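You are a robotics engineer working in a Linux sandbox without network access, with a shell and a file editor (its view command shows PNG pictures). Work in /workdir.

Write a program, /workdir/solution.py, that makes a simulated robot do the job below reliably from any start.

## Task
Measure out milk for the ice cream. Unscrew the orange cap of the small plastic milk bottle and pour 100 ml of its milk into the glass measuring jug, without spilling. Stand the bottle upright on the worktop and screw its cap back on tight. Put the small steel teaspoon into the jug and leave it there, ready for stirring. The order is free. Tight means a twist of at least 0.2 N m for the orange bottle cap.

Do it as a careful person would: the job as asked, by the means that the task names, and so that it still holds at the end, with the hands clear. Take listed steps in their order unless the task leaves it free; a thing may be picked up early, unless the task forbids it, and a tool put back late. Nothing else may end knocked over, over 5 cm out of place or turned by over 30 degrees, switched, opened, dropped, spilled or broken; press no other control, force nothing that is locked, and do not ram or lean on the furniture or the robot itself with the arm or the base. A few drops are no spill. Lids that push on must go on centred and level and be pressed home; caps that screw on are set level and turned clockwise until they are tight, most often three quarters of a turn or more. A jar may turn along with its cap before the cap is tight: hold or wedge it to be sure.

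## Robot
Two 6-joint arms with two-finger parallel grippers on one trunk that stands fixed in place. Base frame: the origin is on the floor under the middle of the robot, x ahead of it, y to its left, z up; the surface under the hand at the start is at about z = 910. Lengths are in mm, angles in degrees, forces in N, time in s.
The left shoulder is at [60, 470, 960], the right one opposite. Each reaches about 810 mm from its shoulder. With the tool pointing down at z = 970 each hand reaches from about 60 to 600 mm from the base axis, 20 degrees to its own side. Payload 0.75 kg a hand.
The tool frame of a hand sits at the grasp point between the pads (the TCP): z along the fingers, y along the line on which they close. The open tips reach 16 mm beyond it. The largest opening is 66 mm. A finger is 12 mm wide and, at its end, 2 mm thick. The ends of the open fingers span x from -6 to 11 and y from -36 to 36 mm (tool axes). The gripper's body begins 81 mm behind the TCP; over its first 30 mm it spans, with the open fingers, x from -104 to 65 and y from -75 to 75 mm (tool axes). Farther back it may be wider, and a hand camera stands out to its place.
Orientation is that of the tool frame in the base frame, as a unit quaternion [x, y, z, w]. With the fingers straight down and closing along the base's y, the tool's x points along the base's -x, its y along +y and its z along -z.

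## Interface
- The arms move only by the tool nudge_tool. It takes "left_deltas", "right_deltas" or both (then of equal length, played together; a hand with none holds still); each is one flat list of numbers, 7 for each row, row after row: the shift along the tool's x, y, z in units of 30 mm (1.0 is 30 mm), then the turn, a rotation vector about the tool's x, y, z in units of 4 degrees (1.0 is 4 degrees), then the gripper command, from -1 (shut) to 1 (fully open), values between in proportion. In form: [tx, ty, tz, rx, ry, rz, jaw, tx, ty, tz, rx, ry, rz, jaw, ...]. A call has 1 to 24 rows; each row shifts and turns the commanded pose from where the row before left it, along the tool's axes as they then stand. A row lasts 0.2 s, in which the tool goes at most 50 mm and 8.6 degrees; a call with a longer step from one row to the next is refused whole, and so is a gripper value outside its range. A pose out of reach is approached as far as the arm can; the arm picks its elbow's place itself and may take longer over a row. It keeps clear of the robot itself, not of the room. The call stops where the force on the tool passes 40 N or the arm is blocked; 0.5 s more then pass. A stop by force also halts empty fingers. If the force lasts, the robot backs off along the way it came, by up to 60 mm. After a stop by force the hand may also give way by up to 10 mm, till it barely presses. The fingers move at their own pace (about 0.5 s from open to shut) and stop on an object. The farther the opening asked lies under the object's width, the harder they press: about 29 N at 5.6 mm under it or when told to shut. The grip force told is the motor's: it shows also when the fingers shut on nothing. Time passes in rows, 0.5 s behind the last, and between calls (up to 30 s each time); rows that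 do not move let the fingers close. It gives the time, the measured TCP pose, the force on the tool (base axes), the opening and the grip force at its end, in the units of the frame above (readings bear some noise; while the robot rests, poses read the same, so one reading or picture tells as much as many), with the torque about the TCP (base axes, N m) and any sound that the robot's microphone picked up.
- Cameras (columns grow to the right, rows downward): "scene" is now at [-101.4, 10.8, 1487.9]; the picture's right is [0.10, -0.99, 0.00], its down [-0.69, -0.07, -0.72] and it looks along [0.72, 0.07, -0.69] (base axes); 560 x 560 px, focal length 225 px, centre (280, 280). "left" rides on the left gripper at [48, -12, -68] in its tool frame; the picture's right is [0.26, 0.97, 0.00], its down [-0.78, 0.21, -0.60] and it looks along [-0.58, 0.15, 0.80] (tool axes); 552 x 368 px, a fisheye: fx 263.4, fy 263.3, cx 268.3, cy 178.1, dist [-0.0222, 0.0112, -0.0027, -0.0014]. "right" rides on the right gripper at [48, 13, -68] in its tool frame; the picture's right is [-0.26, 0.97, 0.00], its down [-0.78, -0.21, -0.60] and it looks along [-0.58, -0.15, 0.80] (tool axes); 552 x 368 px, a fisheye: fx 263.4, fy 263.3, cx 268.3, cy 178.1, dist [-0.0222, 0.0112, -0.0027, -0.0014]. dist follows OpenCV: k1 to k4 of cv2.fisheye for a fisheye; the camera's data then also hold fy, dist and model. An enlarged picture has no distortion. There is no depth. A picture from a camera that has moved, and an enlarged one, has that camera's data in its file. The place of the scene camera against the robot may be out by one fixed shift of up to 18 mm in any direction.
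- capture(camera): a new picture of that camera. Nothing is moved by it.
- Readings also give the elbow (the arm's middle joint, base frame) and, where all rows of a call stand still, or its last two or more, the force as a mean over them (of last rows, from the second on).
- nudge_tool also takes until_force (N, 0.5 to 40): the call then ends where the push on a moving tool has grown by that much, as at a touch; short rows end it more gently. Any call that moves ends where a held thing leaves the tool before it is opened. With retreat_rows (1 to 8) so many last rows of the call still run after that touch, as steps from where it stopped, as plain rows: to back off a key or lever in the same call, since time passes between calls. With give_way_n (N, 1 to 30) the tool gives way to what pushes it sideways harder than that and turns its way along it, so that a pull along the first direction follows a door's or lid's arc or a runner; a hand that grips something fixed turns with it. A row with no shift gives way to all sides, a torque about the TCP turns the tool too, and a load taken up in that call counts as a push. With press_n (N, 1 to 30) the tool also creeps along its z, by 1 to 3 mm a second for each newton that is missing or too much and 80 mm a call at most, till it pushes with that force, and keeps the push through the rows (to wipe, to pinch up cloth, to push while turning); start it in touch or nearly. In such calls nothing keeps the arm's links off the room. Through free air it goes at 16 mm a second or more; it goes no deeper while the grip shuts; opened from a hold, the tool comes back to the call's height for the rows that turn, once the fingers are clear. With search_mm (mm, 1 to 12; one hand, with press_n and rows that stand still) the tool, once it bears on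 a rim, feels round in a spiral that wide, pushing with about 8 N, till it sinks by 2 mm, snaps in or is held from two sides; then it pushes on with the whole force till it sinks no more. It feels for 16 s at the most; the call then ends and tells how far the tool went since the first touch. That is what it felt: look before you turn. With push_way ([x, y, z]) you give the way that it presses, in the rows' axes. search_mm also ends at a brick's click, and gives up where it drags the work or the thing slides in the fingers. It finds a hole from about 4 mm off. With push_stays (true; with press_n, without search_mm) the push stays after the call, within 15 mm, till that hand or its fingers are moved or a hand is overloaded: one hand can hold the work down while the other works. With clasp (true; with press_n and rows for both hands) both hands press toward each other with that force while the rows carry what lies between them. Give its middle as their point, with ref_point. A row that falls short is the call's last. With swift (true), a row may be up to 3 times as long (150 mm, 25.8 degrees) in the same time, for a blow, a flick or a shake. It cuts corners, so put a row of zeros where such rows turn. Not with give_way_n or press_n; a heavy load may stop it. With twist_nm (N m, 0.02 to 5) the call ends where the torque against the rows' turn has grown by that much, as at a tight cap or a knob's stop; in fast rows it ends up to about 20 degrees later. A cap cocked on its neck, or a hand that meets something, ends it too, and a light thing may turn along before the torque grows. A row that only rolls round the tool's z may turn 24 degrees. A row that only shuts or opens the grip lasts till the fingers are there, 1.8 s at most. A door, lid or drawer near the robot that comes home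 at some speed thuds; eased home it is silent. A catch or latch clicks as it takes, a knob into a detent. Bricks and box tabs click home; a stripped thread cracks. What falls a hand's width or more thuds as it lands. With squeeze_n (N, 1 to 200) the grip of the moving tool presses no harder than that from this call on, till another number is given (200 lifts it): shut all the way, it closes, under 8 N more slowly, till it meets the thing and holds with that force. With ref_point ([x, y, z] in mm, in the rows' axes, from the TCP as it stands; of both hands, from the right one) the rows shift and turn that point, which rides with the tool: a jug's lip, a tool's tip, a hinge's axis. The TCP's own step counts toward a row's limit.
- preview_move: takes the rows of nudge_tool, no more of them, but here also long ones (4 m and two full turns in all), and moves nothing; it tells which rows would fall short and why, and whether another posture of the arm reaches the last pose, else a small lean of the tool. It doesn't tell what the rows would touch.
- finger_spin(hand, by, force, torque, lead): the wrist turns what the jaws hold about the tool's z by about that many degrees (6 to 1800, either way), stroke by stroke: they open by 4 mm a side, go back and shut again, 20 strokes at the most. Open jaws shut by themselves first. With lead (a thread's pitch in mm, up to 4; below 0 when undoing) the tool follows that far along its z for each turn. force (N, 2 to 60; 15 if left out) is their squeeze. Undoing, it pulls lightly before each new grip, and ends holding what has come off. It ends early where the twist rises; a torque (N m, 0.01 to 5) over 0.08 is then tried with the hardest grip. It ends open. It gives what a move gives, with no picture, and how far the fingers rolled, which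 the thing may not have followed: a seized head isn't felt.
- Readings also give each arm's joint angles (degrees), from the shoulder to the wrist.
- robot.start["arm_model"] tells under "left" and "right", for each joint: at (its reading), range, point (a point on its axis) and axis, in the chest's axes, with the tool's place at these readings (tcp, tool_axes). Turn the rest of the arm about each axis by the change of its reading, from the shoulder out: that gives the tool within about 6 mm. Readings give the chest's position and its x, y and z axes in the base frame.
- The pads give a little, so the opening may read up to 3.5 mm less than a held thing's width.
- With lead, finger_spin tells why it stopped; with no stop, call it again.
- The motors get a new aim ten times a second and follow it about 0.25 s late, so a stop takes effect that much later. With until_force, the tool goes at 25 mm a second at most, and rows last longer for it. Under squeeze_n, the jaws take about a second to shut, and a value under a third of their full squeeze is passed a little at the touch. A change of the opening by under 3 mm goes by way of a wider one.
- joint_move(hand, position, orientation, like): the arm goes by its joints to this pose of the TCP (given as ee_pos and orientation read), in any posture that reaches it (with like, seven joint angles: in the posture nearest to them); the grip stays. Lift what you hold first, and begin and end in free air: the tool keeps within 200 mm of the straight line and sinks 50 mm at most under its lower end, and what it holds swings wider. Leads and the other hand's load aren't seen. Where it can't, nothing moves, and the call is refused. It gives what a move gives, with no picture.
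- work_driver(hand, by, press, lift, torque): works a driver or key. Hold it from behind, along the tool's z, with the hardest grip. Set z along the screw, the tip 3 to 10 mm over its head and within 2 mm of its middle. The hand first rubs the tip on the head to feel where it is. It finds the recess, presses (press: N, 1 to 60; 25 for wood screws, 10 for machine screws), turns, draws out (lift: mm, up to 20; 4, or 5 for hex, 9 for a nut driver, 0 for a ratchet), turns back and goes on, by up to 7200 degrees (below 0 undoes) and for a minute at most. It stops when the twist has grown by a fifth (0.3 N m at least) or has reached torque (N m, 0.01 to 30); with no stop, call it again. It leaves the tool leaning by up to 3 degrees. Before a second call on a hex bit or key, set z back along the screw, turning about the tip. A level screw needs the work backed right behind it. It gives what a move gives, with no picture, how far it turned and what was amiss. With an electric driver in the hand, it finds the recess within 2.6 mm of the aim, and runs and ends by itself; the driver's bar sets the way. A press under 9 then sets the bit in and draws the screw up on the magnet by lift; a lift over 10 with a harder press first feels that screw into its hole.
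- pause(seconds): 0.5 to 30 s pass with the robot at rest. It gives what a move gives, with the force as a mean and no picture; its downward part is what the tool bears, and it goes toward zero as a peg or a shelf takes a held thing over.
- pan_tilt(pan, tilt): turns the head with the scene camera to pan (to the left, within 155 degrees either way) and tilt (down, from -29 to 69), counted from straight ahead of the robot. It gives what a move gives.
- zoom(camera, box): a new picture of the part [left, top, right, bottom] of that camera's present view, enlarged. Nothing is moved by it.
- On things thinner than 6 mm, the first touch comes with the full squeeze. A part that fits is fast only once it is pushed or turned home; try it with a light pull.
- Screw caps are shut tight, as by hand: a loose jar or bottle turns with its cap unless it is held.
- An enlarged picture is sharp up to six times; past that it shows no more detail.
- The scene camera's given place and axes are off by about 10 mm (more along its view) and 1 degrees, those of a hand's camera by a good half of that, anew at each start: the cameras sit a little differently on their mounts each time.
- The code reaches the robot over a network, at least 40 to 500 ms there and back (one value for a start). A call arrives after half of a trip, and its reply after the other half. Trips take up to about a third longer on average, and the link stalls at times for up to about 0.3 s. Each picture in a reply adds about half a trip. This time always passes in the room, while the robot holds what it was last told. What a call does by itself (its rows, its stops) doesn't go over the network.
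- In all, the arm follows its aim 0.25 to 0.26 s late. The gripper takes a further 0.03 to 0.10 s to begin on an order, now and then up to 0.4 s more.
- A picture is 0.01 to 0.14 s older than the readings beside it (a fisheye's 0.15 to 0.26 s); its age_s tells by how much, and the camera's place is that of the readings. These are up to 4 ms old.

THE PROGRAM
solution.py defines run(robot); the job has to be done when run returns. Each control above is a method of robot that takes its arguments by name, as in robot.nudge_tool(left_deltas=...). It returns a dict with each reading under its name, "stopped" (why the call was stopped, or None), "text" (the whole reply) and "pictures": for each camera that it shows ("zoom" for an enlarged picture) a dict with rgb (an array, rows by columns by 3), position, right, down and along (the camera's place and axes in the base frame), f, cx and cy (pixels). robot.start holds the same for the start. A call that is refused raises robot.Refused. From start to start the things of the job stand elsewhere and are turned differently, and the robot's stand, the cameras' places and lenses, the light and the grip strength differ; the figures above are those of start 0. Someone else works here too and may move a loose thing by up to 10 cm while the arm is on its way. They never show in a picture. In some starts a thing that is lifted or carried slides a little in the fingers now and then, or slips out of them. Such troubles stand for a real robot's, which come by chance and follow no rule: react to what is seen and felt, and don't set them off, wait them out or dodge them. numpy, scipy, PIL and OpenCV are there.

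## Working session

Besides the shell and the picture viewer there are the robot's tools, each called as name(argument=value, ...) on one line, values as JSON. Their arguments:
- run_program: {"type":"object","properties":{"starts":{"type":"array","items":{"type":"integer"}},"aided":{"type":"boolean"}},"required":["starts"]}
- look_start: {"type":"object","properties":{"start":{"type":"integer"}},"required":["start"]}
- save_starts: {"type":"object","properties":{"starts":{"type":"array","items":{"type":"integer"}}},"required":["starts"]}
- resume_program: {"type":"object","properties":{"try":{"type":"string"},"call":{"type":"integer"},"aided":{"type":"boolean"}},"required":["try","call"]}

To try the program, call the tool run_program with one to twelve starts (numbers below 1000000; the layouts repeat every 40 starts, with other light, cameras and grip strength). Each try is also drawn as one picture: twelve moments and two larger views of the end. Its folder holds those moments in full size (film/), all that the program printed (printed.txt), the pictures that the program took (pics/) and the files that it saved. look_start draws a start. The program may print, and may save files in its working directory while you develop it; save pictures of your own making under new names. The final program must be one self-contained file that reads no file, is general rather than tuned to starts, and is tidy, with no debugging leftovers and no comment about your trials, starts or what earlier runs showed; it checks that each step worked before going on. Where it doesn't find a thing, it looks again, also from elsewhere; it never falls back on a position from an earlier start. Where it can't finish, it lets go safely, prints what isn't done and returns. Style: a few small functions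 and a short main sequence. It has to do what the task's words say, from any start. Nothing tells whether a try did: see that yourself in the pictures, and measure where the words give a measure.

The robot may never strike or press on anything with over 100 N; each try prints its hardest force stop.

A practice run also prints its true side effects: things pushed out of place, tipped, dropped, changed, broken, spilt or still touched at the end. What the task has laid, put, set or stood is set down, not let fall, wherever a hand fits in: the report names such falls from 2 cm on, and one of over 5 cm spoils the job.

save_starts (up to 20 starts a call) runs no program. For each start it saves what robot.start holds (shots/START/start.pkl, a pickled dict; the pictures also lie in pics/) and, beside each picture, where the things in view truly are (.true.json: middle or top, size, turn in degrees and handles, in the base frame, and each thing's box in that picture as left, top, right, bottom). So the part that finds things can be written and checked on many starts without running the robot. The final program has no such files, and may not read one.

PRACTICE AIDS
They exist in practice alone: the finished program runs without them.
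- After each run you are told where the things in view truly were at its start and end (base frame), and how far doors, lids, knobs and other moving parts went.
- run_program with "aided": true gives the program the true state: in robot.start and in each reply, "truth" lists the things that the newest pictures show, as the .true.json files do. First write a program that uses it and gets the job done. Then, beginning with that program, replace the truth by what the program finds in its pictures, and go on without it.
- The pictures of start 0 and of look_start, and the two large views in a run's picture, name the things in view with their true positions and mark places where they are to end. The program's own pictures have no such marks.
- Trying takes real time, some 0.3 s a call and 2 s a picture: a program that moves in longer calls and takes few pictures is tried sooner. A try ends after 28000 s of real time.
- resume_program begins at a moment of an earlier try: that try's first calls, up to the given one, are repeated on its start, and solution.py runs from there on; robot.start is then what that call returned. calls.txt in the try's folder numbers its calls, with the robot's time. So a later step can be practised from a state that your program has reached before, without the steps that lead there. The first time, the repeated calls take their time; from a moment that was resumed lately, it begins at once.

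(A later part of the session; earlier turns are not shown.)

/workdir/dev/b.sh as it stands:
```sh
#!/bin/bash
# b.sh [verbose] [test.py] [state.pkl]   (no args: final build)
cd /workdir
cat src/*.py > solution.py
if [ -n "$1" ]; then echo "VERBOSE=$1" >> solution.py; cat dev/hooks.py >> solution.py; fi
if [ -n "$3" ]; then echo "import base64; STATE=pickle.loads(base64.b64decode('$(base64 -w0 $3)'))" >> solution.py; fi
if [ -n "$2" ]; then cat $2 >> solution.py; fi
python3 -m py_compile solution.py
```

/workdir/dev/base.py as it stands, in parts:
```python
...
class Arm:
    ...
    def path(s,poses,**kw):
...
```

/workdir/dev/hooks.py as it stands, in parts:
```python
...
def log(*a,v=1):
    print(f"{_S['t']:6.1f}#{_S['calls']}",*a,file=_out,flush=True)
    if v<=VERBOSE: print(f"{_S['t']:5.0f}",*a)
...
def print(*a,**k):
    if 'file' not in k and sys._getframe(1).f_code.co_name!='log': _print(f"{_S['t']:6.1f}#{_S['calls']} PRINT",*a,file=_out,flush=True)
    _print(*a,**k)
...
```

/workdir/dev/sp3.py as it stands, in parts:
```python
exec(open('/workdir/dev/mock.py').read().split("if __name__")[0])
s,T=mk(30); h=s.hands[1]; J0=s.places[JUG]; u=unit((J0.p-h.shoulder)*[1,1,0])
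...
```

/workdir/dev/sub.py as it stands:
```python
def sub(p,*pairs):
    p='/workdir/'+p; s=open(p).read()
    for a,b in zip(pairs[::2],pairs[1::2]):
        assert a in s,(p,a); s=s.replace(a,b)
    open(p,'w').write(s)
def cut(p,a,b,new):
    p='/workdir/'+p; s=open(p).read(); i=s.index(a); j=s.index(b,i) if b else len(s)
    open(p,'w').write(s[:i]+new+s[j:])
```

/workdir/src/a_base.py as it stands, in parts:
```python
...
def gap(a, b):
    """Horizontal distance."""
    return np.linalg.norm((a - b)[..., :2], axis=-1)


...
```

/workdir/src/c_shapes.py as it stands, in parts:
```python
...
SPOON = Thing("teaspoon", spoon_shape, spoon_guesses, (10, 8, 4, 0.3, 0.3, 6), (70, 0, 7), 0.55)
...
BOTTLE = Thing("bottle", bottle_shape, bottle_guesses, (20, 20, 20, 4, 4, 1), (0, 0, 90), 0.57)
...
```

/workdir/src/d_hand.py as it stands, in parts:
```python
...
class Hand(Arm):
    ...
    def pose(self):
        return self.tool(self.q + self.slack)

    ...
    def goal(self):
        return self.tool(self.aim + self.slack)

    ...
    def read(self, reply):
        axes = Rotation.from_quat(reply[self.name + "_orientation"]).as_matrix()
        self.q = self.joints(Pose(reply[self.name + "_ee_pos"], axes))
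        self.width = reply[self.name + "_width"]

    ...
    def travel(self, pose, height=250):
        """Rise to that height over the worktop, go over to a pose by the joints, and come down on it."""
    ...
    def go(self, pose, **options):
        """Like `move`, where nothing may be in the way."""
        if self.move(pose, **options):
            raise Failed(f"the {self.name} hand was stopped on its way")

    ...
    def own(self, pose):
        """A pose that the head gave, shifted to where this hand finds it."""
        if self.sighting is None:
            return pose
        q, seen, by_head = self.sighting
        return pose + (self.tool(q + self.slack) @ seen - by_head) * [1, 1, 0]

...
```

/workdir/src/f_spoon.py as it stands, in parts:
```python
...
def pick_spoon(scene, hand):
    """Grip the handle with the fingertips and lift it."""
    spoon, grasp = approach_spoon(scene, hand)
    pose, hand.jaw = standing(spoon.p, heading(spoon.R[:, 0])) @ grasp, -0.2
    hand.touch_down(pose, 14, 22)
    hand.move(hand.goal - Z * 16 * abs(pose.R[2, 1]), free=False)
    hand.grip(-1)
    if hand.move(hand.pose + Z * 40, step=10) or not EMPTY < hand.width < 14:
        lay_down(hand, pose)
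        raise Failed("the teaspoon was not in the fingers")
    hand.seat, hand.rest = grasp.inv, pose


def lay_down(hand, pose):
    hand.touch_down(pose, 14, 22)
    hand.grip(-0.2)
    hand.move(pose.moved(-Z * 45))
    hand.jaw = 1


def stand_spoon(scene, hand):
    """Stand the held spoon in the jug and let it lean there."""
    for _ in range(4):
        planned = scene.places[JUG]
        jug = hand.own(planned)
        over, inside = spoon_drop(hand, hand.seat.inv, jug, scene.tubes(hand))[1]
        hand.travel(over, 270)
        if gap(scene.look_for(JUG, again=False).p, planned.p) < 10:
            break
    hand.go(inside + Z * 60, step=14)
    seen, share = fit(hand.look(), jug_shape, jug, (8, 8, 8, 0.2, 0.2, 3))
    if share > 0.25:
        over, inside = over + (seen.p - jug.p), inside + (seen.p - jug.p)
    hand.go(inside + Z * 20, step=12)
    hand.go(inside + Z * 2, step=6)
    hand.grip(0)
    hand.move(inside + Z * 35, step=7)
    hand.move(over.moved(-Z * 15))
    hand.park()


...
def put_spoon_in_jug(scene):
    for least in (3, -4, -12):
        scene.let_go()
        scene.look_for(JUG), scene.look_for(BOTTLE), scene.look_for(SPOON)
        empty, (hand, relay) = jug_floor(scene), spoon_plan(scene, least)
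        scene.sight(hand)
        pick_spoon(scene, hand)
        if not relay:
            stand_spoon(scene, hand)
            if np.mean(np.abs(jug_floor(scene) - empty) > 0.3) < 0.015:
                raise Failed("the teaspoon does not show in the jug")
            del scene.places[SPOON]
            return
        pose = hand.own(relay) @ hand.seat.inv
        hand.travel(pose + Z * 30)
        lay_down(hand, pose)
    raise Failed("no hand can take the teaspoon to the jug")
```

View /workdir/runs/068_start186/film.png

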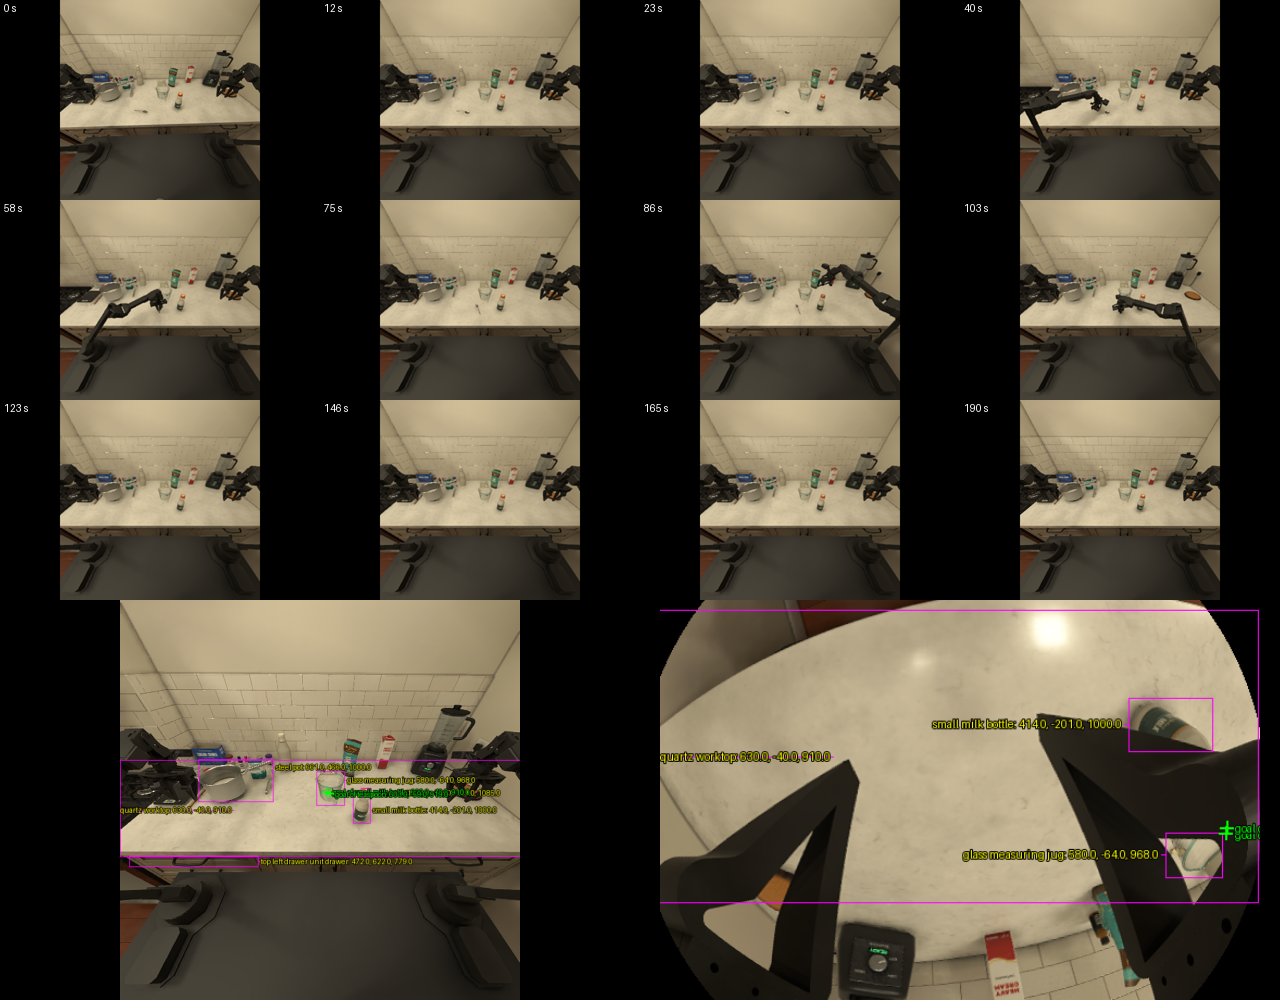

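```bash
cd /workdir; grep -v "slack\|find \|fit " runs/068_start186/log.txt | sed -n 1,80p | cut -c1-230
```

```text
  27.6#19 l p=[ 464.8   82.  1155.4] dp=[ 0.5 -1.3 -1.5] dR=[0.7 0.  0.1] q=[44 28 36 -1 87  0] F=[-17.8, 17.7, -15.4] M=[0.2, 0.32, 0.01] w=66.1
  32.2#22 l p=[ 401.9  227.9 1154.1] dp=[ 2.6  0.5 -5.9] dR=[0.8 0.2 0.4] q=[ 36  18  47  -1 116 -69] F=[19.6, -16.2, 13.9] M=[-0.28, -0.33, 0.02] w=66.1
  34.3#23 l p=[ 400.8  230.3 1027.2] dp=[1.5 2.9 1.2] dR=[ 0.4 -0.6  0.1] q=[ 35  11  82  -1  87 -69] F=[15.8, -10.5, 5.0] M=[0.28, 0.3, -0.04] w=66.1
  37.1#25 l p=[395.1 215.6 969.1] dp=[1.8 3.7 4. ] dR=[ 0.4 -0.6  0. ] q=[ 38  13  90  -1  77 -64] F=[1.7, -1.1, 6.2] M=[0.2, 0.29, 0.01] w=66.1
  37.1#26 track 0.69 [396.7 233.3 904.8] r[  -0.3   -0.  -102.8] d [-1.4 -1.   0.7] aspoon:[377.0, 169.0, 917.0],-104.0,0
  39.0#27 l p=[390.5 204.7 941.4] dp=[0.9 2.6 1.4] dR=[ 0.4 -0.4  0.1] q=[ 39  16  92  -1  72 -63] F=[2.3, -0.6, 6.7] M=[0.29, 0.37, 0.01] w=26.2
  39.8#28 l p=[390.2 204.2 935.5] dp=[0.6 2.1 0.5] dR=[ 0.4 -0.4  0.1] q=[ 39  16  93  -1  71 -63] F=[2.4, -1.4, 6.7] M=[0.26, 0.36, -0.03] w=26.2
  40.7#29 l p=[390.2 204.4 930.2] dp=[0.6 2.3 0.2] dR=[ 0.5 -0.3  0.1] q=[ 39  16  93  -1  71 -63] F=[2.7, -1.6, 7.0] M=[0.25, 0.37, -0.05] w=26.2
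  41.6#30 l p=[390.6 204.2 926.2] dp=[1.  2.1 1.2] dR=[ 0.5 -0.5  0.1] q=[ 39  17  94  -1  70 -63] F=[4.2, -1.7, 11.4] M=[0.29, 0.35, 0.04] w=25.8
  42.4#31 l p=[391.1 204.  926.1] dp=[1.5 1.9 6.1] dR=[ 0.4 -0.7  0.2] q=[ 39  16  94  -1  69 -63] F=[4.3, -3.7, 20.3] M=[0.41, 0.3, 0.03] w=24.9
  43.3#32 l p=[391.  204.3 926.1] dp=[ 1.4  2.2 11.1] dR=[ 0.1 -1.1  0.2] q=[ 39  16  95  -1  69 -63] F=[2.7, -1.4, 25.6] M=[0.52, 0.4, 0.09] w=24.6
  44.2#33 l touch True [1.7 2.1 0.3]
  45.1#34 l p=[391.4 204.2 926.3] dp=[ 0.4 -0.1  0.1] dR=[ 0.2 -0.4  0. ] q=[ 39  16  95  -1  69 -63] F=[8.6, -8.6, 14.3] M=[0.39, 0.59, 0.05] w=26.2
  46.6#35 l grip -1 7.3
  48.2#36 l p=[389.  206.2 963.1] dp=[-1.4  1.6 -3.1] dR=[0.3 0.1 0. ] q=[ 39  14  91  -1  75 -63] F=[0.6, 0.9, -9.6] M=[-0.29, -0.3, -0.03] w=7.3
  50.7#37 l p=[ 391.4  203.1 1160.4] dp=[ 1.  -1.4  0.4] dR=[ 0.2 -0.  -0.5] q=[ 39  19  44  -1 117 -64] F=[-16.8, 13.9, -18.0] M=[-0.26, -0.24, -0.01] w=7.3
  55.2#38 l p=[ 308.9   99.8 1143. ] dp=[-4.   0.8  0.5] dR=[ 0.2  0.2 -0.5] q=[ 56  25  39   0 117  76] F=[-10.2, 16.8, -12.8] M=[-0.16, 0.0, -0.08] w=7.3
  57.9#39 l p=[371.8   8.6 953.5] dp=[-1.1 -2.3 -2.1] dR=[-0.1  0.3  0. ] q=[56 46 38  0 96 76] F=[3.0, -4.9, 5.4] M=[0.26, 0.3, -0.03] w=7.3
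  59.0#40 l p=[375.5   3.6 941.1] dp=[-0.8 -2.4  1.1] dR=[-0.4  0.1  0. ] q=[56 48 37  0 95 76] F=[-17.0, 24.3, -5.0] M=[0.38, 0.27, -0.03] w=7.3
  59.8#41 l p=[374.9   4.4 932.9] dp=[-1.5 -1.6 -2.1] dR=[-0.3  0.1  0. ] q=[56 48 40  0 93 76] F=[21.0, -31.4, 3.6] M=[0.38, 0.19, 0.02] w=7.3
  60.8#42 l p=[374.5   4.6 929. ] dp=[-1.9 -1.4 -1. ] dR=[-0.4  0.   0. ] q=[56 47 41  0 92 76] F=[9.3, -13.0, -1.7] M=[0.17, 0.06, 0.01] w=7.3
  61.6#43 l p=[375.5   3.5 927.2] dp=[-0.9 -2.5  2.2] dR=[-0.6 -0.   0.1] q=[56 47 41  0 91 76] F=[19.7, -29.0, 4.6] M=[0.44, 0.12, 0.02] w=7.3
  62.5#44 l p=[375.1   3.8 926.1] dp=[-1.3 -2.2  6.1] dR=[-0.9 -0.2  0. ] q=[56 47 42  0 90 76] F=[18.8, -27.3, 6.8] M=[0.44, 0.25, -0.02] w=7.3
  63.4#45 l p=[375.1   3.8 926.1] dp=[-1.3 -2.2 11.1] dR=[-1.3 -0.5  0. ] q=[56 46 44  0 89 76] F=[16.4, -25.5, 8.5] M=[0.46, 0.23, 0.0] w=7.3
  64.3#46 l touch True [-2. -3.  0.]
  65.8#47 l grip -0.2 26.5
  67.0#48 l p=[369.1  13.6 970. ] dp=[-1.6 -0.6 -0.2] dR=[ 0.2 -0.   0. ] q=[56 45 37  0 98 76] F=[0.2, 0.0, -8.6] M=[-0.36, -0.17, 0.01] w=26.5
  69.6#49 l p=[ 312.    97.  1140.1] dp=[-0.8 -2.1 -3.7] dR=[0.3 0.  0. ] q=[ 56  26  38   0 117  76] F=[0.9, 0.3, -9.1] M=[-0.41, -0.17, -0.06] w=66.0
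  73.3#50 l p=[ 301.4  471.2 1160.2] dp=[1.4 1.2 0.2] dR=[-0.1 -0.5  0.7] q=[  0 -20  91   0 109   0] F=[11.8, -0.8, 9.9] M=[-0.02, 0.29, -0.02] w=66.0
  73.3#57 jug floor change 0.0
  86.3#58 r p=[ 463.  -172.9 1161.4] dp=[0.3 1.3 1.4] dR=[-0.1 -0.1  0.3] q=[36 11 62  0 78  0] F=[-12.9, -11.7, -11.0] M=[-0.28, 0.38, 0.0] w=66.4
  90.2#61 r p=[ 299.8  -45.  1149.6] dp=[-0.1 -0.7 -1.1] dR=[-0.7 -0.5 -0.3] q=[ 66  26  38 -20 108  39] F=[-8.8, -23.1, -15.7] M=[0.36, -0.11, 0.23] w=66.4
  92.3#62 r p=[ 321.     7.9 1016.1] dp=[-2.7  0.2  0.1] dR=[-0.   0.5 -0.1] q=[ 66  32  55 -19  86  43] F=[1.7, 4.0, 6.9] M=[-0.33, 0.29, -0.06] w=66.4
  95.2#64 r p=[342.5  17.9 977.3] dp=[-0.4 -0.4 -0.6] dR=[-0.3 -0.   0.2] q=[ 64  37  54 -20  82  46] F=[-10.8, -20.5, -4.4] M=[-0.36, 0.24, -0.17] w=66.4
  95.2#65 track 0.68 [335.4  19.1 919.4] r[ 0.3 -1.  16. ] d [-1.7  2.3 -2.2] aspoon:[410.0, 17.0, 917.0],19.0,5
  97.4#66 r p=[363.7  25.8 939.6] dp=[ 1.8 -0.9  0.2] dR=[ 0.4 -0.2 -0.4] q=[ 63  41  53 -19  78  45] F=[-12.6, -21.4, -2.6] M=[-0.37, 0.11, -0.21] w=26.0
  98.3#67 r p=[364.2  25.9 933.6] dp=[ 2.3 -0.8 -0.8] dR=[ 0.2  0.1 -0.3] q=[ 62  42  53 -19  77  45] F=[1.5, 6.9, 5.2] M=[-0.44, 0.11, -0.12] w=26.0
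  99.1#68 r p=[364.3  25.9 932.7] dp=[ 2.3 -0.9  3.3] dR=[ 0.4 -0.  -0.3] q=[ 62  42  54 -19  77  45] F=[6.0, 15.0, 15.6] M=[-0.47, 0.51, -0.18] w=26.5
 100.0#69 r p=[364.4  25.8 932.9] dp=[ 2.4 -0.9  8.5] dR=[ 0.7 -0.1 -0.3] q=[ 62  41  54 -19  76  45] F=[3.6, 11.9, 20.2] M=[-0.47, 0.62, -0.27] w=26.6
 100.9#70 r touch True [ 2.4 -0.9  7.4]
 101.7#71 r p=[364.4  25.9 932.9] dp=[ 0.  0. -0.] dR=[ 0.1  0.1 -0.1] q=[ 62  41  54 -19  76  45] F=[-4.7, -1.0, 8.8] M=[0.1, 0.06, 0.01] w=26.4
 103.2#72 r grip -1 1.5
 104.6#73 r p=[367.6  25.  971.7] dp=[ 0.6  0.1 -1.1] dR=[0.2 0.2 0.3] q=[ 62  41  47 -18  83  43] F=[-1.4, -1.0, -8.6] M=[0.3, -0.28, 0.1] w=1.5
 107.5#74 STOPPED stopped in row 10 (right hand): the held thing left the tool; the commanded pose is now the measured one
 107.5#74 TEXT ['heard: thud, thud']
 107.5#74 PRINT Trying again, as the right hand lost its hold.
 109.2#75 r grip 1 65.9
 111.7#76 r p=[ 313.8  -65.3 1165.9] dp=[ 1.7  1.1 -2.6] dR=[ 0.7 -0.2  0.1] q=[ 63  23  40 -20 108  40] F=[4.4, 7.1, -1.0] M=[0.29, -0.11, 0.16] w=65.9
 112.5#77 r p=[ 301.9  -79.6 1183.5] dp=[ 0.6 -1.  -1.9] dR=[ 0.   0.1 -0.2] q=[ 63  21  39 -20 111  40] F=[0.5, -2.5, -9.3] M=[0.33, -0.14, 0.17] w=65.9
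 116.7#78 r p=[ 303.2 -468.6 1161.7] dp=[3.2 1.4 1.7] dR=[ 0.5 -0.   0.3] q=[  0 -18  90  -7 111  -4] F=[11.0, 2.2, 8.5] M=[-0.13, 0.03, -0.1] w=65.9
 116.7#93 PRINT Trying again, as the teaspoon was not found.
 116.7#108 PRINT Trying again, as the teaspoon was not found.
 116.7#123 PRINT Giving up, as the teaspoon was not found.
 116.7#126 PRINT Trying again, as the teaspoon lies where the bottle has to stand.
 116.7#128 PRINT Trying again, as the teaspoon lies where the bottle has to stand.
 116.7#130 PRINT Trying again, as the teaspoon lies where the bottle has to stand.
 116.7#132 PRINT Giving up, as the teaspoon lies where the bottle has to stand.
 116.7#132 PRINT Not done: put the teaspoon into the jug; pour the milk; screw the cap back on.
```

```bash
cd /workdir; cat > /tmp/g.py <<'EOF'
import glob,re
for f in sorted(glob.glob('runs/*/log.txt')):
    L=open(f).read().split('\n')
    for i,l in enumerate(L):
        m=re.search(r'([lr]) grip -1 ([\d.]+)',l)
        if m and float(m[2])<16:
            # prior touch, q; next events
            t=[x for x in L[max(0,i-4):i] if 'touch' in x]
            q=[x for x in L[max(0,i-4):i] if ' q=' in x]
            ev=''
            for j in range(i+1,min(i+25,len(L))):
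                if ' grip ' in L[j]: break
                if 'left the tool' in L[j]:
                    nx=[x for x in L[j:j+6] if ' p=' in x]
                    ev='SLIP '+re.search(r'row \d+',L[j])[0]+' after %d moves '%sum(' p=' in x for x in L[i:j])+(re.search(r'p=\[[^]]*\]',nx[0])[0] if nx else ''); break
            w=[re.search(r'w=([\d.]+)',x)[1] for x in L[i+1:i+5] if ' w=' in x]
            print(f.split('/')[1],m[1],m[2],w,t[-1].split('touch')[1] if t else '',re.search(r'q=\[[^]]*\]',q[-1])[0] if q else '',ev)
EOF
python3 /tmp/g.py > /tmp/g.txt; wc -l /tmp/g.txt; awk '$3<5.5 || /SLIP/' /tmp/g.txt | cut -c1-200; awk '{print int($3)}' /tmp/g.txt | sort -n | uniq -c
```

```text
160 /tmp/g.txt
027_start39 l 0.0 ['0.0', '0.0', '0.0', '0.0']  True [ 11.  -12.3   3.8] q=[ 51  48  41 -13  96 148] 
029_start39 r 0.0 ['0.0', '0.0', '0.0', '0.0']  True [ 1.9  0.1 11.8] q=[ 56  56  29   1  68 -43] 
031_start15 r 7.4 ['7.4', '0.0']  True [ 0.4 -0.2  5. ] q=[ 51  39  56   1  86 -48] SLIP row 2 after 2 moves p=[ 336.7 -136.4 1168.9]
037_start1 r 0.0 ['0.0', '0.0', '0.0', '0.0']  True [0.7 0.5 7.3] q=[  54   47   45    2   64 -100] 
038_start1 r 1.3 ['1.3', '1.3', '1.3', '1.3']  True [0.8 0.5 7.6] q=[ 58  46  47  -8  62 -93] 
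038_start1 l 0.0 ['0.0', '0.0', '0.0', '0.0']  True [ 1.8 -0.7  7.9] q=[  49   40   54   -4   80 -137] 
038_start1 l 1.2 ['1.2', '1.2', '1.2', '1.2']  True [0.9 0.4 5.3] q=[  48   39   58   -4   79 -139] 
038_start1 l 1.2 ['1.2', '1.2', '1.2', '1.2']  True [-0.3  0.4  5.4] q=[  49   42   52   -5   83 -123] 
041_start1 r 1.7 ['1.7', '1.7', '1.7', '1.7']  True [ 1.2 -1.4  7. ] q=[  54   47   45    3   65 -101] 
050_start121 r 1.6 ['1.5', '1.3', '1.3', '1.3']  True [ 1.4 -0.5  7.7] q=[ 55  47  45   0  64 -92] 
050_start125 l 7.0 ['0.2', '0.2', '0.2']  True [1.8 1.4 4.4] q=[ 45  35  64  -9  76 -53] SLIP row 1 after 1 moves p=[457.6 106.3 970.3]
050_start125 l 1.4 ['1.4', '1.4', '1.4', '1.4']  True [-0.2 -0.4  5. ] q=[ 45  42  51 -14  83 -68] 
050_start127 l 7.4 ['7.4']  True [ 1.8 -0.1 -3.7] q=[ 39  26  79   1  73 151] SLIP row 10 after 1 moves p=[ 397.9  196.  1163.9]
050_start127 r 1.3 ['1.3', '1.3', '1.3', '1.3']  True [ 1.4 -0.7  9.7] q=[ 49  45  51   8  50 -64] 
056_start186 r 5.0 ['5.0', '5.0', '5.0', '5.0']  True [-0.3 -0.1  9.2] q=[ 62  46  48 -26  74  47] 
056_start191 l 6.5 ['0.0', '0.0', '0.0']  True [ 2.7  3.2 -3.1] q=[ 34   9 105  -2  64  42] SLIP row 1 after 1 moves p=[380.3 264.  962.6]
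066_start4015 r 0.0 ['0.0', '0.0', '0.0', '0.0']  True [-112.7 -145.8    9.3] q=[  51   50   38   11  114 -154] 
066_start4015 r 0.3 ['0.3', '0.3', '0.3', '0.3']  True [-115.9 -176.2   47.1] q=[ 56  41  47  -4 110 144] 
067_start127 l 6.9 ['7.8']  True [ 0.7  1.6 -2.8] q=[ 34  10 104   2  65 150] SLIP row 3 after 1 moves p=[ 382.8  253.6 1015.6]
067_start186 r 6.8 ['6.8']  True [1.9 1.7 7.4] q=[ 62  43  52 -19  77  45] SLIP row 7 after 1 moves p=[ 340.4  -12.5 1092.3]
067_start7026 l 6.9 ['0.3', '0.3', '0.3']  True [1.1 0.3 0. ] q=[ 39  17  94  -1  70 -63] SLIP row 1 after 1 moves p=[394.5 201.1 964.7]
067_start9030 l 6.7 ['0.0', '0.0', '0.0']  True [ 0.1 -0.3  7.1] q=[56 42 50  4 82 78] SLIP row 1 after 1 moves p=[380.7  -6.1 972.7]
068_start186 r 1.5 ['1.5']  True [ 2.4 -0.9  7.4] q=[ 62  41  54 -19  76  45] SLIP row 10 after 1 moves p=[ 313.8  -65.3 1165.9]
068_start246 l 6.1 ['0.2', '0.2', '0.2']  True [ 1.5 -0.2  2.8] q=[ 40  15  96  -3  70 -83] SLIP row 1 after 1 moves p=[380.5 202.8 974.5]
068_start272 l 1.4 ['1.4', '1.4', '1.4', '1.4']  True [1.7 0.5 7.7] q=[ 61  42  52 -14  75  83] 
      6 0
      9 1
      3 5
     38 6
    104 7
```

```bash
cd /workdir; for r in 031_start15 050_start127 067_start127 067_start186 068_start186; do echo == $r; grep -n -B3 -A22 "left the tool" runs/$r/log.txt | grep -E "left the tool|TEXT|aspoon| p=" | cut -c1-200 | head -12; done
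```

```text
== 031_start15
60-  95.2#69 r p=[400.2 -57.3 964.8] dp=[-0.3 -0.9 -6.1] dR=[-0.5  0.4 -0. ] q=[ 51  39  49   1  93 -48] F=[-5.1, -6.5, -8.4] M=[0.33, -0.09, 0.06] w=7.4
61-  97.8#70 TEXT ['heard: thud']
62-  97.8#70 r p=[ 338.4 -134.3 1164. ] dp=[3.  1.3 1.5] dR=[-0.1  0.1 -0.1] q=[ 50  25  35   1 122 -48] F=[4.6, 4.6, -3.0] M=[0.11, -0.23, -0.04] w=0.0
63:  98.8#71 STOPPED stopped in row 2 (right hand): the held thing left the tool; the commanded pose is now the measured one
64-  98.8#71 r p=[ 336.7 -136.4 1168.9] dp=[0. 0. 0.] dR=[0. 0. 0.] q=[ 50  23  36   1 121 -47] F=[-14.8, -19.6, -18.3] M=[0.29, -0.12, 0.02] w=0.0
65- 102.5#72 r p=[ 297.2 -470.6 1161.4] dp=[-2.8 -0.6  1.4] dR=[ 0.5 -1.7  0.9] q=[ -1 -21  92   2 109   0] F=[10.4, 0.8, 10.2] M=[0.1, 0.34, 0.1] w=66.0
68- 102.5#75 find teaspoon 0 None aspoon:[395.0, -236.0, 917.0],139.0,5
69- 102.5#78 find teaspoon 0.76 [ 427.3 -272.   914.4] r[ -0.2   0.1 137.9] aspoon:[395.0, -236.0, 917.0],139.0,5
70- 115.5#79 r p=[ 440.3 -274.9 1156.8] dp=[-1.   2.2 -3.2] dR=[-0.1  1.  -0. ] q=[  27   22   41    2  119 -110] F=[-20.4, -11.3, -17.1] M=[0.07, 0.09, -0.01] w=66.0
71- 117.5#80 r p=[ 440.2 -274.2 1023.8] dp=[-1.1  3.  -2.2] dR=[-0.1  0.5  0.2] q=[  27   14   79    2   89 -110] F=[17.4, 8.6, 4.7] M=[-0.09, 0.25, 0.0] w=66.0
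72- 117.5#81 find teaspoon 0.82 [ 449.9 -283.8  910.7] r[  0.3   0.  138.9] aspoon:[395.0, -236.0, 917.0],139.0,5
73- 120.0#82 r p=[ 429.8 -267.6  973.7] dp=[-3.   1.1  1.8] dR=[0.3 0.  0. ] q=[  28   14   89    2   79 -110] F=[3.1, 1.0, 6.4] M=[-0.25, 0.25, 0.07] w=66.0
== 050_start127
22-  38.9#31 l p=[432.6 170.1 922.4] dp=[-0.2  0.   0.2] dR=[0.1 0.1 0. ] q=[ 39  26  79   1  73 151] F=[-7.6, 4.8, 3.9] M=[-0.07, -0.28, 0.04] w=25.5
24-  42.0#33 l p=[432.2 171.3 957.6] dp=[-1.6  1.3 -4.7] dR=[ 0.5  0.5 -0.1] q=[ 39  25  74   1  80 151] F=[-0.2, -0.5, -9.4] M=[-0.25, -0.19, 0.02] w=7.4
25:  44.6#34 STOPPED stopped in row 10 (left hand): the held thing left the tool; the commanded pose is now the measured one
28-  48.9#36 l p=[ 397.9  196.  1163.9] dp=[ 1.6 -2.2 -1.2] dR=[-0.3 -0.2  0.1] q=[ 39  22  38   1 117 151] F=[20.3, -17.0, 18.4] M=[0.0, 0.12, -0.07] w=66.0
29-  49.7#37 l p=[ 384.1  207.2 1177.6] dp=[ 0.4 -1.  -4.4] dR=[0.3 0.5 0.2] q=[ 39  20  38   1 120 151] F=[0.6, -0.9, -8.1] M=[-0.26, -0.14, -0.04] w=66.0
30-  53.8#38 l p=[ 301.6  467.7 1158.2] dp=[ 1.6 -2.3 -1.8] dR=[-0.6  0.2 -0.3] q=[  0 -20  90   2 108   1] F=[11.9, -0.1, 9.8] M=[0.07, 0.23, 0.07] w=66.0
33-  53.8#41 find teaspoon 0.74 [461.1  15.1 917.1] r[ -0.1  -0.4 105.7] 
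36-  62.4#43 r p=[ 444.1  -61.8 1153.9] dp=[-3.   0.1 -0.3] dR=[-0.9  0.   0.4] q=[47 28 36 -1 87  0] F=[-17.3, -19.2, -15.5] M=[-0.2, 0.31, 0.03] w=65.9
40-  67.3#46 r p=[ 424.6  -47.8 1146.5] dp=[ 2.  -0.3 -6.2] dR=[-0.7  0.6 -0.5] q=[ 49  28  38   0  88 -60] F=[6.6, 6.2, -2.4] M=[0.28, -0.16, 0.0] w=65.9
41-  69.5#47 r p=[ 455.8   -8.9 1004.2] dp=[ 2.1  2.8 -2.6] dR=[-0.1 -0.2  0.1] q=[ 49  32  58   0  62 -61] F=[1.9, 3.9, 6.0] M=[-0.23, 0.18, -0.02] w=65.9
42-  69.5#48 find teaspoon 0.75 [494.3  24.5 902.3] r[ -0.   -0.1 103.9] 
43-  73.3#49 r p=[470.6  28.6 953. ] dp=[-0.5 -1.4  3.2] dR=[ 0.1 -0.2 -0.1] q=[ 48  40  56   9  52 -64] F=[-17.0, -18.9, -2.1] M=[-0.33, 0.16, 0.04] w=65.9
== 067_start127
29-  49.0#37 l p=[380.3 249.7 923.2] dp=[-0.2  0.1  0.2] dR=[-0.2 -0.  -0. ] q=[ 34  10 104   2  65 150] F=[5.2, -5.9, 16.0] M=[0.48, 0.12, -0.12] w=25.4
31-  52.0#39 l p=[384.6 252.3 963.3] dp=[1.4 0.6 0.3] dR=[-0.2 -0.3  0.1] q=[ 34   7  99   2  71 150] F=[0.9, -0.6, -8.7] M=[-0.19, -0.13, 0.09] w=7.8
32:  53.2#40 STOPPED stopped in row 3 (left hand): the held thing left the tool; the commanded pose is now the measured one
35-  57.4#42 l p=[ 382.8  253.6 1015.6] dp=[-0.4  0.3 -4.3] dR=[0.1 0.1 0.1] q=[ 34   4  92   1  80 150] F=[1.2, -1.1, -8.4] M=[-0.1, -0.36, -0.04] w=65.9
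36-  58.2#43 l p=[ 382.9  253.1 1040.2] dp=[ 0.3 -0.5  0.3] dR=[0.1 0.1 0.3] q=[ 34   4  88   1  85 150] F=[1.3, -0.3, -8.2] M=[-0.1, -0.25, -0.01] w=65.9
37-  60.0#44 l p=[ 379.9  255.3 1159. ] dp=[-2.7  1.6 -1. ] dR=[ 0.1  0.3 -0.2] q=[ 34   8  60   1 109 150] F=[-14.8, 9.0, -13.1] M=[-0.06, -0.28, 0.04] w=65.9
38-  64.6#45 l p=[ 301.2  467.8 1158.4] dp=[ 1.2 -2.2 -1.6] dR=[-0.8  0.3 -0.5] q=[  0 -20  90   2 108   0] F=[10.8, -1.4, 10.1] M=[0.13, 0.31, 0.05] w=65.9
41-  64.6#48 find teaspoon 0.7 [382.3 208.3 901.1] r[ -0.4  -0.2 103.6] aspoon:[381.0, 276.0, 917.0],103.0,18
44-  72.5#50 l p=[ 393.2  218.6 1157.9] dp=[-1.2 -1.8 -2.1] dR=[-0.4  0.5 -0.1] q=[ 37  17  47   2 115 141] F=[-14.9, 11.8, -14.5] M=[-0.05, 0.0, -0.06] w=65.9
45-  74.5#51 l p=[ 392.3  215.7 1034.4] dp=[-2.2 -4.7  8.4] dR=[-1.4 -0.5  0.1] q=[ 37  10  81   2  86 142] F=[13.6, -10.8, 5.0] M=[0.24, 0.15, -0.04] w=65.9
46-  74.5#52 find teaspoon 0.7 [395.6 211.7 900.9] r[  0.1   0.1 103.8] aspoon:[381.0, 276.0, 917.0],103.0,18
47-  77.8#53 l p=[386.7 228.9 957.3] dp=[-3.6 -5.1 -4.6] dR=[-0.3  0.8 -0.3] q=[ 36  12  94   2  74 140] F=[0.3, -1.8, 6.3] M=[0.16, 0.24, 0.02] w=65.9
== 067_start186
60-  99.9#67 r p=[366.3  30.2 932.9] dp=[0.1 0.2 0.1] dR=[ 0.1  0.  -0.3] q=[ 62  43  52 -19  77  45] F=[-8.7, -15.3, 3.5] M=[0.17, 0.15, -0.02] w=26.3
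62- 102.9#69 r p=[367.7  28.2 969. ] dp=[ 0.  -0.6 -3.6] dR=[-0.3  0.1  0.2] q=[ 62  43  45 -19  84  43] F=[-12.8, -24.5, -6.8] M=[0.33, -0.23, 0.12] w=6.8
63: 105.1#70 STOPPED stopped in row 7 (right hand): the held thing left the tool; the commanded pose is now the measured one
66- 109.5#72 r p=[ 340.4  -12.5 1092.3] dp=[ 2.8 -0.7 -3. ] dR=[ 0.2 -0.1 -0.4] q=[ 63  33  39 -19  99  41] F=[-4.2, -9.0, -5.3] M=[0.29, -0.07, 0.1] w=65.9
67- 110.4#73 r p=[ 327.3  -23.7 1118.5] dp=[-0.4 -1.2  5.4] dR=[ 1.  -0.4 -0.2] q=[ 64  29  39 -20 101  41] F=[10.9, 19.6, 8.9] M=[0.43, -0.11, 0.17] w=65.9
68- 111.7#74 r p=[ 313.9  -49.7 1150.2] dp=[ 0.2  1.1 -4.5] dR=[-0.3  0.2 -0.2] q=[ 64  26  38 -20 107  40] F=[1.7, 1.5, -6.4] M=[0.4, -0.11, 0.1] w=65.9
69- 116.0#75 r p=[ 302.1 -468.8 1166.4] dp=[2.1 1.2 6.4] dR=[ 0.8 -0.7 -0. ] q=[  0 -19  90  -7 112  -4] F=[10.5, 0.1, 8.8] M=[-0.1, -0.28, -0.03] w=65.9
72- 116.0#78 find teaspoon 0.86 [338.5  -4.1 913.3] r[ 0.1 -0.6 15.3] aspoon:[397.0, 17.0, 917.0],15.0,0
75- 124.7#80 r p=[ 284.9  -42.6 1152.3] dp=[-1.  -1.4  1.6] dR=[-0.5 -0.4 -0.1] q=[ 68  26  38 -21 110  43] F=[-8.2, -20.8, -14.4] M=[0.06, 0.07, 0.1] w=65.9
76- 126.8#81 r p=[ 304.5   16.1 1019.7] dp=[-3.4  4.5  3.7] dR=[ 0.7 -0.2  0.3] q=[ 68  32  54 -20  87  48] F=[2.4, 3.9, 7.0] M=[-0.37, 0.25, -0.12] w=65.9
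77- 126.8#82 find teaspoon 0.89 [324.6  20.7 919.6] r[ 0.  -0.6 12.5] aspoon:[397.0, 17.0, 917.0],15.0,0
78- 130.0#83 r p=[328.6  22.6 976.8] dp=[-1.8  0.5  1. ] dR=[0.1 0.1 0.3] q=[ 66  37  54 -21  83  50] F=[-4.5, -8.0, 0.9] M=[-0.37, 0.28, -0.11] w=65.9
== 068_start186
62- 101.7#71 r p=[364.4  25.9 932.9] dp=[ 0.  0. -0.] dR=[ 0.1  0.1 -0.1] q=[ 62  41  54 -19  76  45] F=[-4.7, -1.0, 8.8] M=[0.1, 0.06, 0.01] w=26.4
64- 104.6#73 r p=[367.6  25.  971.7] dp=[ 0.6  0.1 -1.1] dR=[0.2 0.2 0.3] q=[ 62  41  47 -18  83  43] F=[-1.4, -1.0, -8.6] M=[0.3, -0.28, 0.1] w=1.5
65: 107.5#74 STOPPED stopped in row 10 (right hand): the held thing left the tool; the commanded pose is now the measured one
66- 107.5#74 TEXT ['heard: thud, thud']
69- 111.7#76 r p=[ 313.8  -65.3 1165.9] dp=[ 1.7  1.1 -2.6] dR=[ 0.7 -0.2  0.1] q=[ 63  23  40 -20 108  40] F=[4.4, 7.1, -1.0] M=[0.29, -0.11, 0.16] w=65.9
70- 112.5#77 r p=[ 301.9  -79.6 1183.5] dp=[ 0.6 -1.  -1.9] dR=[ 0.   0.1 -0.2] q=[ 63  21  39 -20 111  40] F=[0.5, -2.5, -9.3] M=[0.33, -0.14, 0.17] w=65.9
71- 116.7#78 r p=[ 303.2 -468.6 1161.7] dp=[3.2 1.4 1.7] dR=[ 0.5 -0.   0.3] q=[  0 -18  90  -7 111  -4] F=[11.0, 2.2, 8.5] M=[-0.13, 0.03, -0.1] w=65.9
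74- 116.7#81 find teaspoon 0 None aspoon:[203.0, -172.0, 7.0],-121.0,5
75- 116.7#84 find teaspoon 0.46 [660.3  -1.3 913.4] r[-0.  -0.3  7.2] aspoon:[203.0, -172.0, 7.0],-121.0,5
76- 116.7#85 find teaspoon 0.47 [661.1  -1.5 912.6] r[-0.  -0.3  7.4] aspoon:[203.0, -172.0, 7.0],-121.0,5
77- 116.7#86 find teaspoon 0.46 [754.1 315.6 908.5] r[   0.1   -0.1 -179. ] aspoon:[203.0, -172.0, 7.0],-121.0,5
78- 116.7#87 find teaspoon 0.4 [ 791.1 -183.3  909.6] r[  0.   -0.  153.3] aspoon:[203.0, -172.0, 7.0],-121.0,5
```

```bash
cd /workdir; cat > /tmp/e.py <<'EOF'
import sys; sys.path.insert(0,'/workdir/dev')
from sub import *
sub('src/f_spoon.py',
 '''    hand.seat, hand.rest = grasp.inv, pose

''','''    hand.seat, hand.rest = grasp.inv, pose
    del scene.places[SPOON]


def carry_spoon(scene, hand, pose):
    """Carry the spoon low, so that it stays on the worktop should it slip, unless the way leads past the bottle."""
    past_bottle = gap(np.linspace(hand.goal.p, pose.p), hand.own(scene.places[BOTTLE]).p).min() < 160
    hand.travel(pose, 270 if past_bottle else 150)

''',
 '        hand.travel(over, 270)\n','        carry_spoon(scene, hand, over + Z * 30)\n        hand.go(over)\n',
 '            del scene.places[SPOON]\n            return','            return',
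 '        hand.travel(pose + Z * 30)\n        lay_down(hand, pose)\n','        carry_spoon(scene, hand, pose + Z * 30)\n        lay_down(hand, pose)\n        scene.places[SPOON] = relay\n')
EOF
python3 /tmp/e.py; dev/b.sh 0; cat dev/dry_extra.py; cat dev/mock.py | head -40; nproc
```

```text
Head.locate=lambda s,t,near=None:s.robot.P.get(t); Head.grounded=lambda s,p:p; Head.study_jug=lambda s,near:(s.robot,s.robot.P[JUG])
find=lambda v,t,near,within:(1.,v.robot.P[t]); Hand.look=lambda s:(lambda v:(setattr(v,"robot",s.robot),v)[1])(V())
jug_floor=lambda sc:np.array([float(SPOON in sc.robot.P)])
def milk_in(r,jug):
    return r.vol
_ps=R.pause
def _pause(s,seconds):
    s.vol=max(s.vol,(np.degrees(np.arccos(s.P[BOTTLE].R[2,2]))-70)*11); return _ps(s,seconds)
R.pause=_pause
R.Refused=KeyboardInterrupt
"""Kinematic dry run of the planning over all layouts (perception = truth)."""
import glob,json,pickle,sys
for _f in sorted(glob.glob('/workdir/src/*.py')): exec(open(_f).read())
np.set_printoptions(precision=0,suppress=True,linewidth=200)
def truth(n):
    T={}
    for f in glob.glob(f'/workdir/shots/{n}/pics/*.true.json'):
        d=json.load(open(f)); d=d if isinstance(d,list) else d.get('things',d)
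        T.update({t['name']:t for t in d})
    return T
def true_pose(t):
    n=t['name']; return standing(t['centre'],t['yaw']).moved([24 if 'jug' in n else -70 if 'spoon' in n else 0,0,0])
def mk(n):
    T=truth(n); s=object.__new__(Scene); s.hands=[]
    for name in('left','right'):
        h=object.__new__(Hand); Arm.__init__(h,1 if name=='right' else -1); h.name=name; h.sighting=None; h.slack=np.zeros(6); h.seat=None; s.hands.append(h)
    s.places={SPOON:true_pose(T['teaspoon']),JUG:true_pose(T['glass measuring jug']),BOTTLE:true_pose(T['small milk bottle'])}
    return s,T
if __name__=='__main__':
  for n in range(40):
    s,T=mk(n); J=s.places[JUG]; B=s.places[BOTTLE]
    h,relay=spoon_plan(s); r,g=spoon_grasp(h,s.places[SPOON],s.tubes(h))
    sp=f"{h.name[0]} g{r:3.0f} up{abs(g.R[2,2]):.2f} "+('relay' if relay else f"d{spoon_drop(h,g,J,s.tubes(h))[0]:3.0f} ")
    P,H=sorted(s.hands,key=lambda h:gap(h.shoulder,J.p)); W=workplace(s,P,H); t=s.tubes(P,False)
    P.seat=SIDE_GRIP.inv; az=pouring_azimuth(P,J,t)
    print(n,'J',J.p[:2],'B',B.p[:2],sp,'| P',P.name[0],'fetch',*[f"{side_grasp(k,B.p,t)[0]:4.0f}" for k in(P,H)],'W',W[:2],*[f"{side_grasp(k,W,t)[0]:3.0f}" for k in(P,H)],f"top{H.room(top_grasp(H,W,0)+Z*20,t):3.0f} az{az:4.0f} r{min(P.room(tipping(P,J,az,k),t) for k in(0,50,90)):4.0f}")
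2
```

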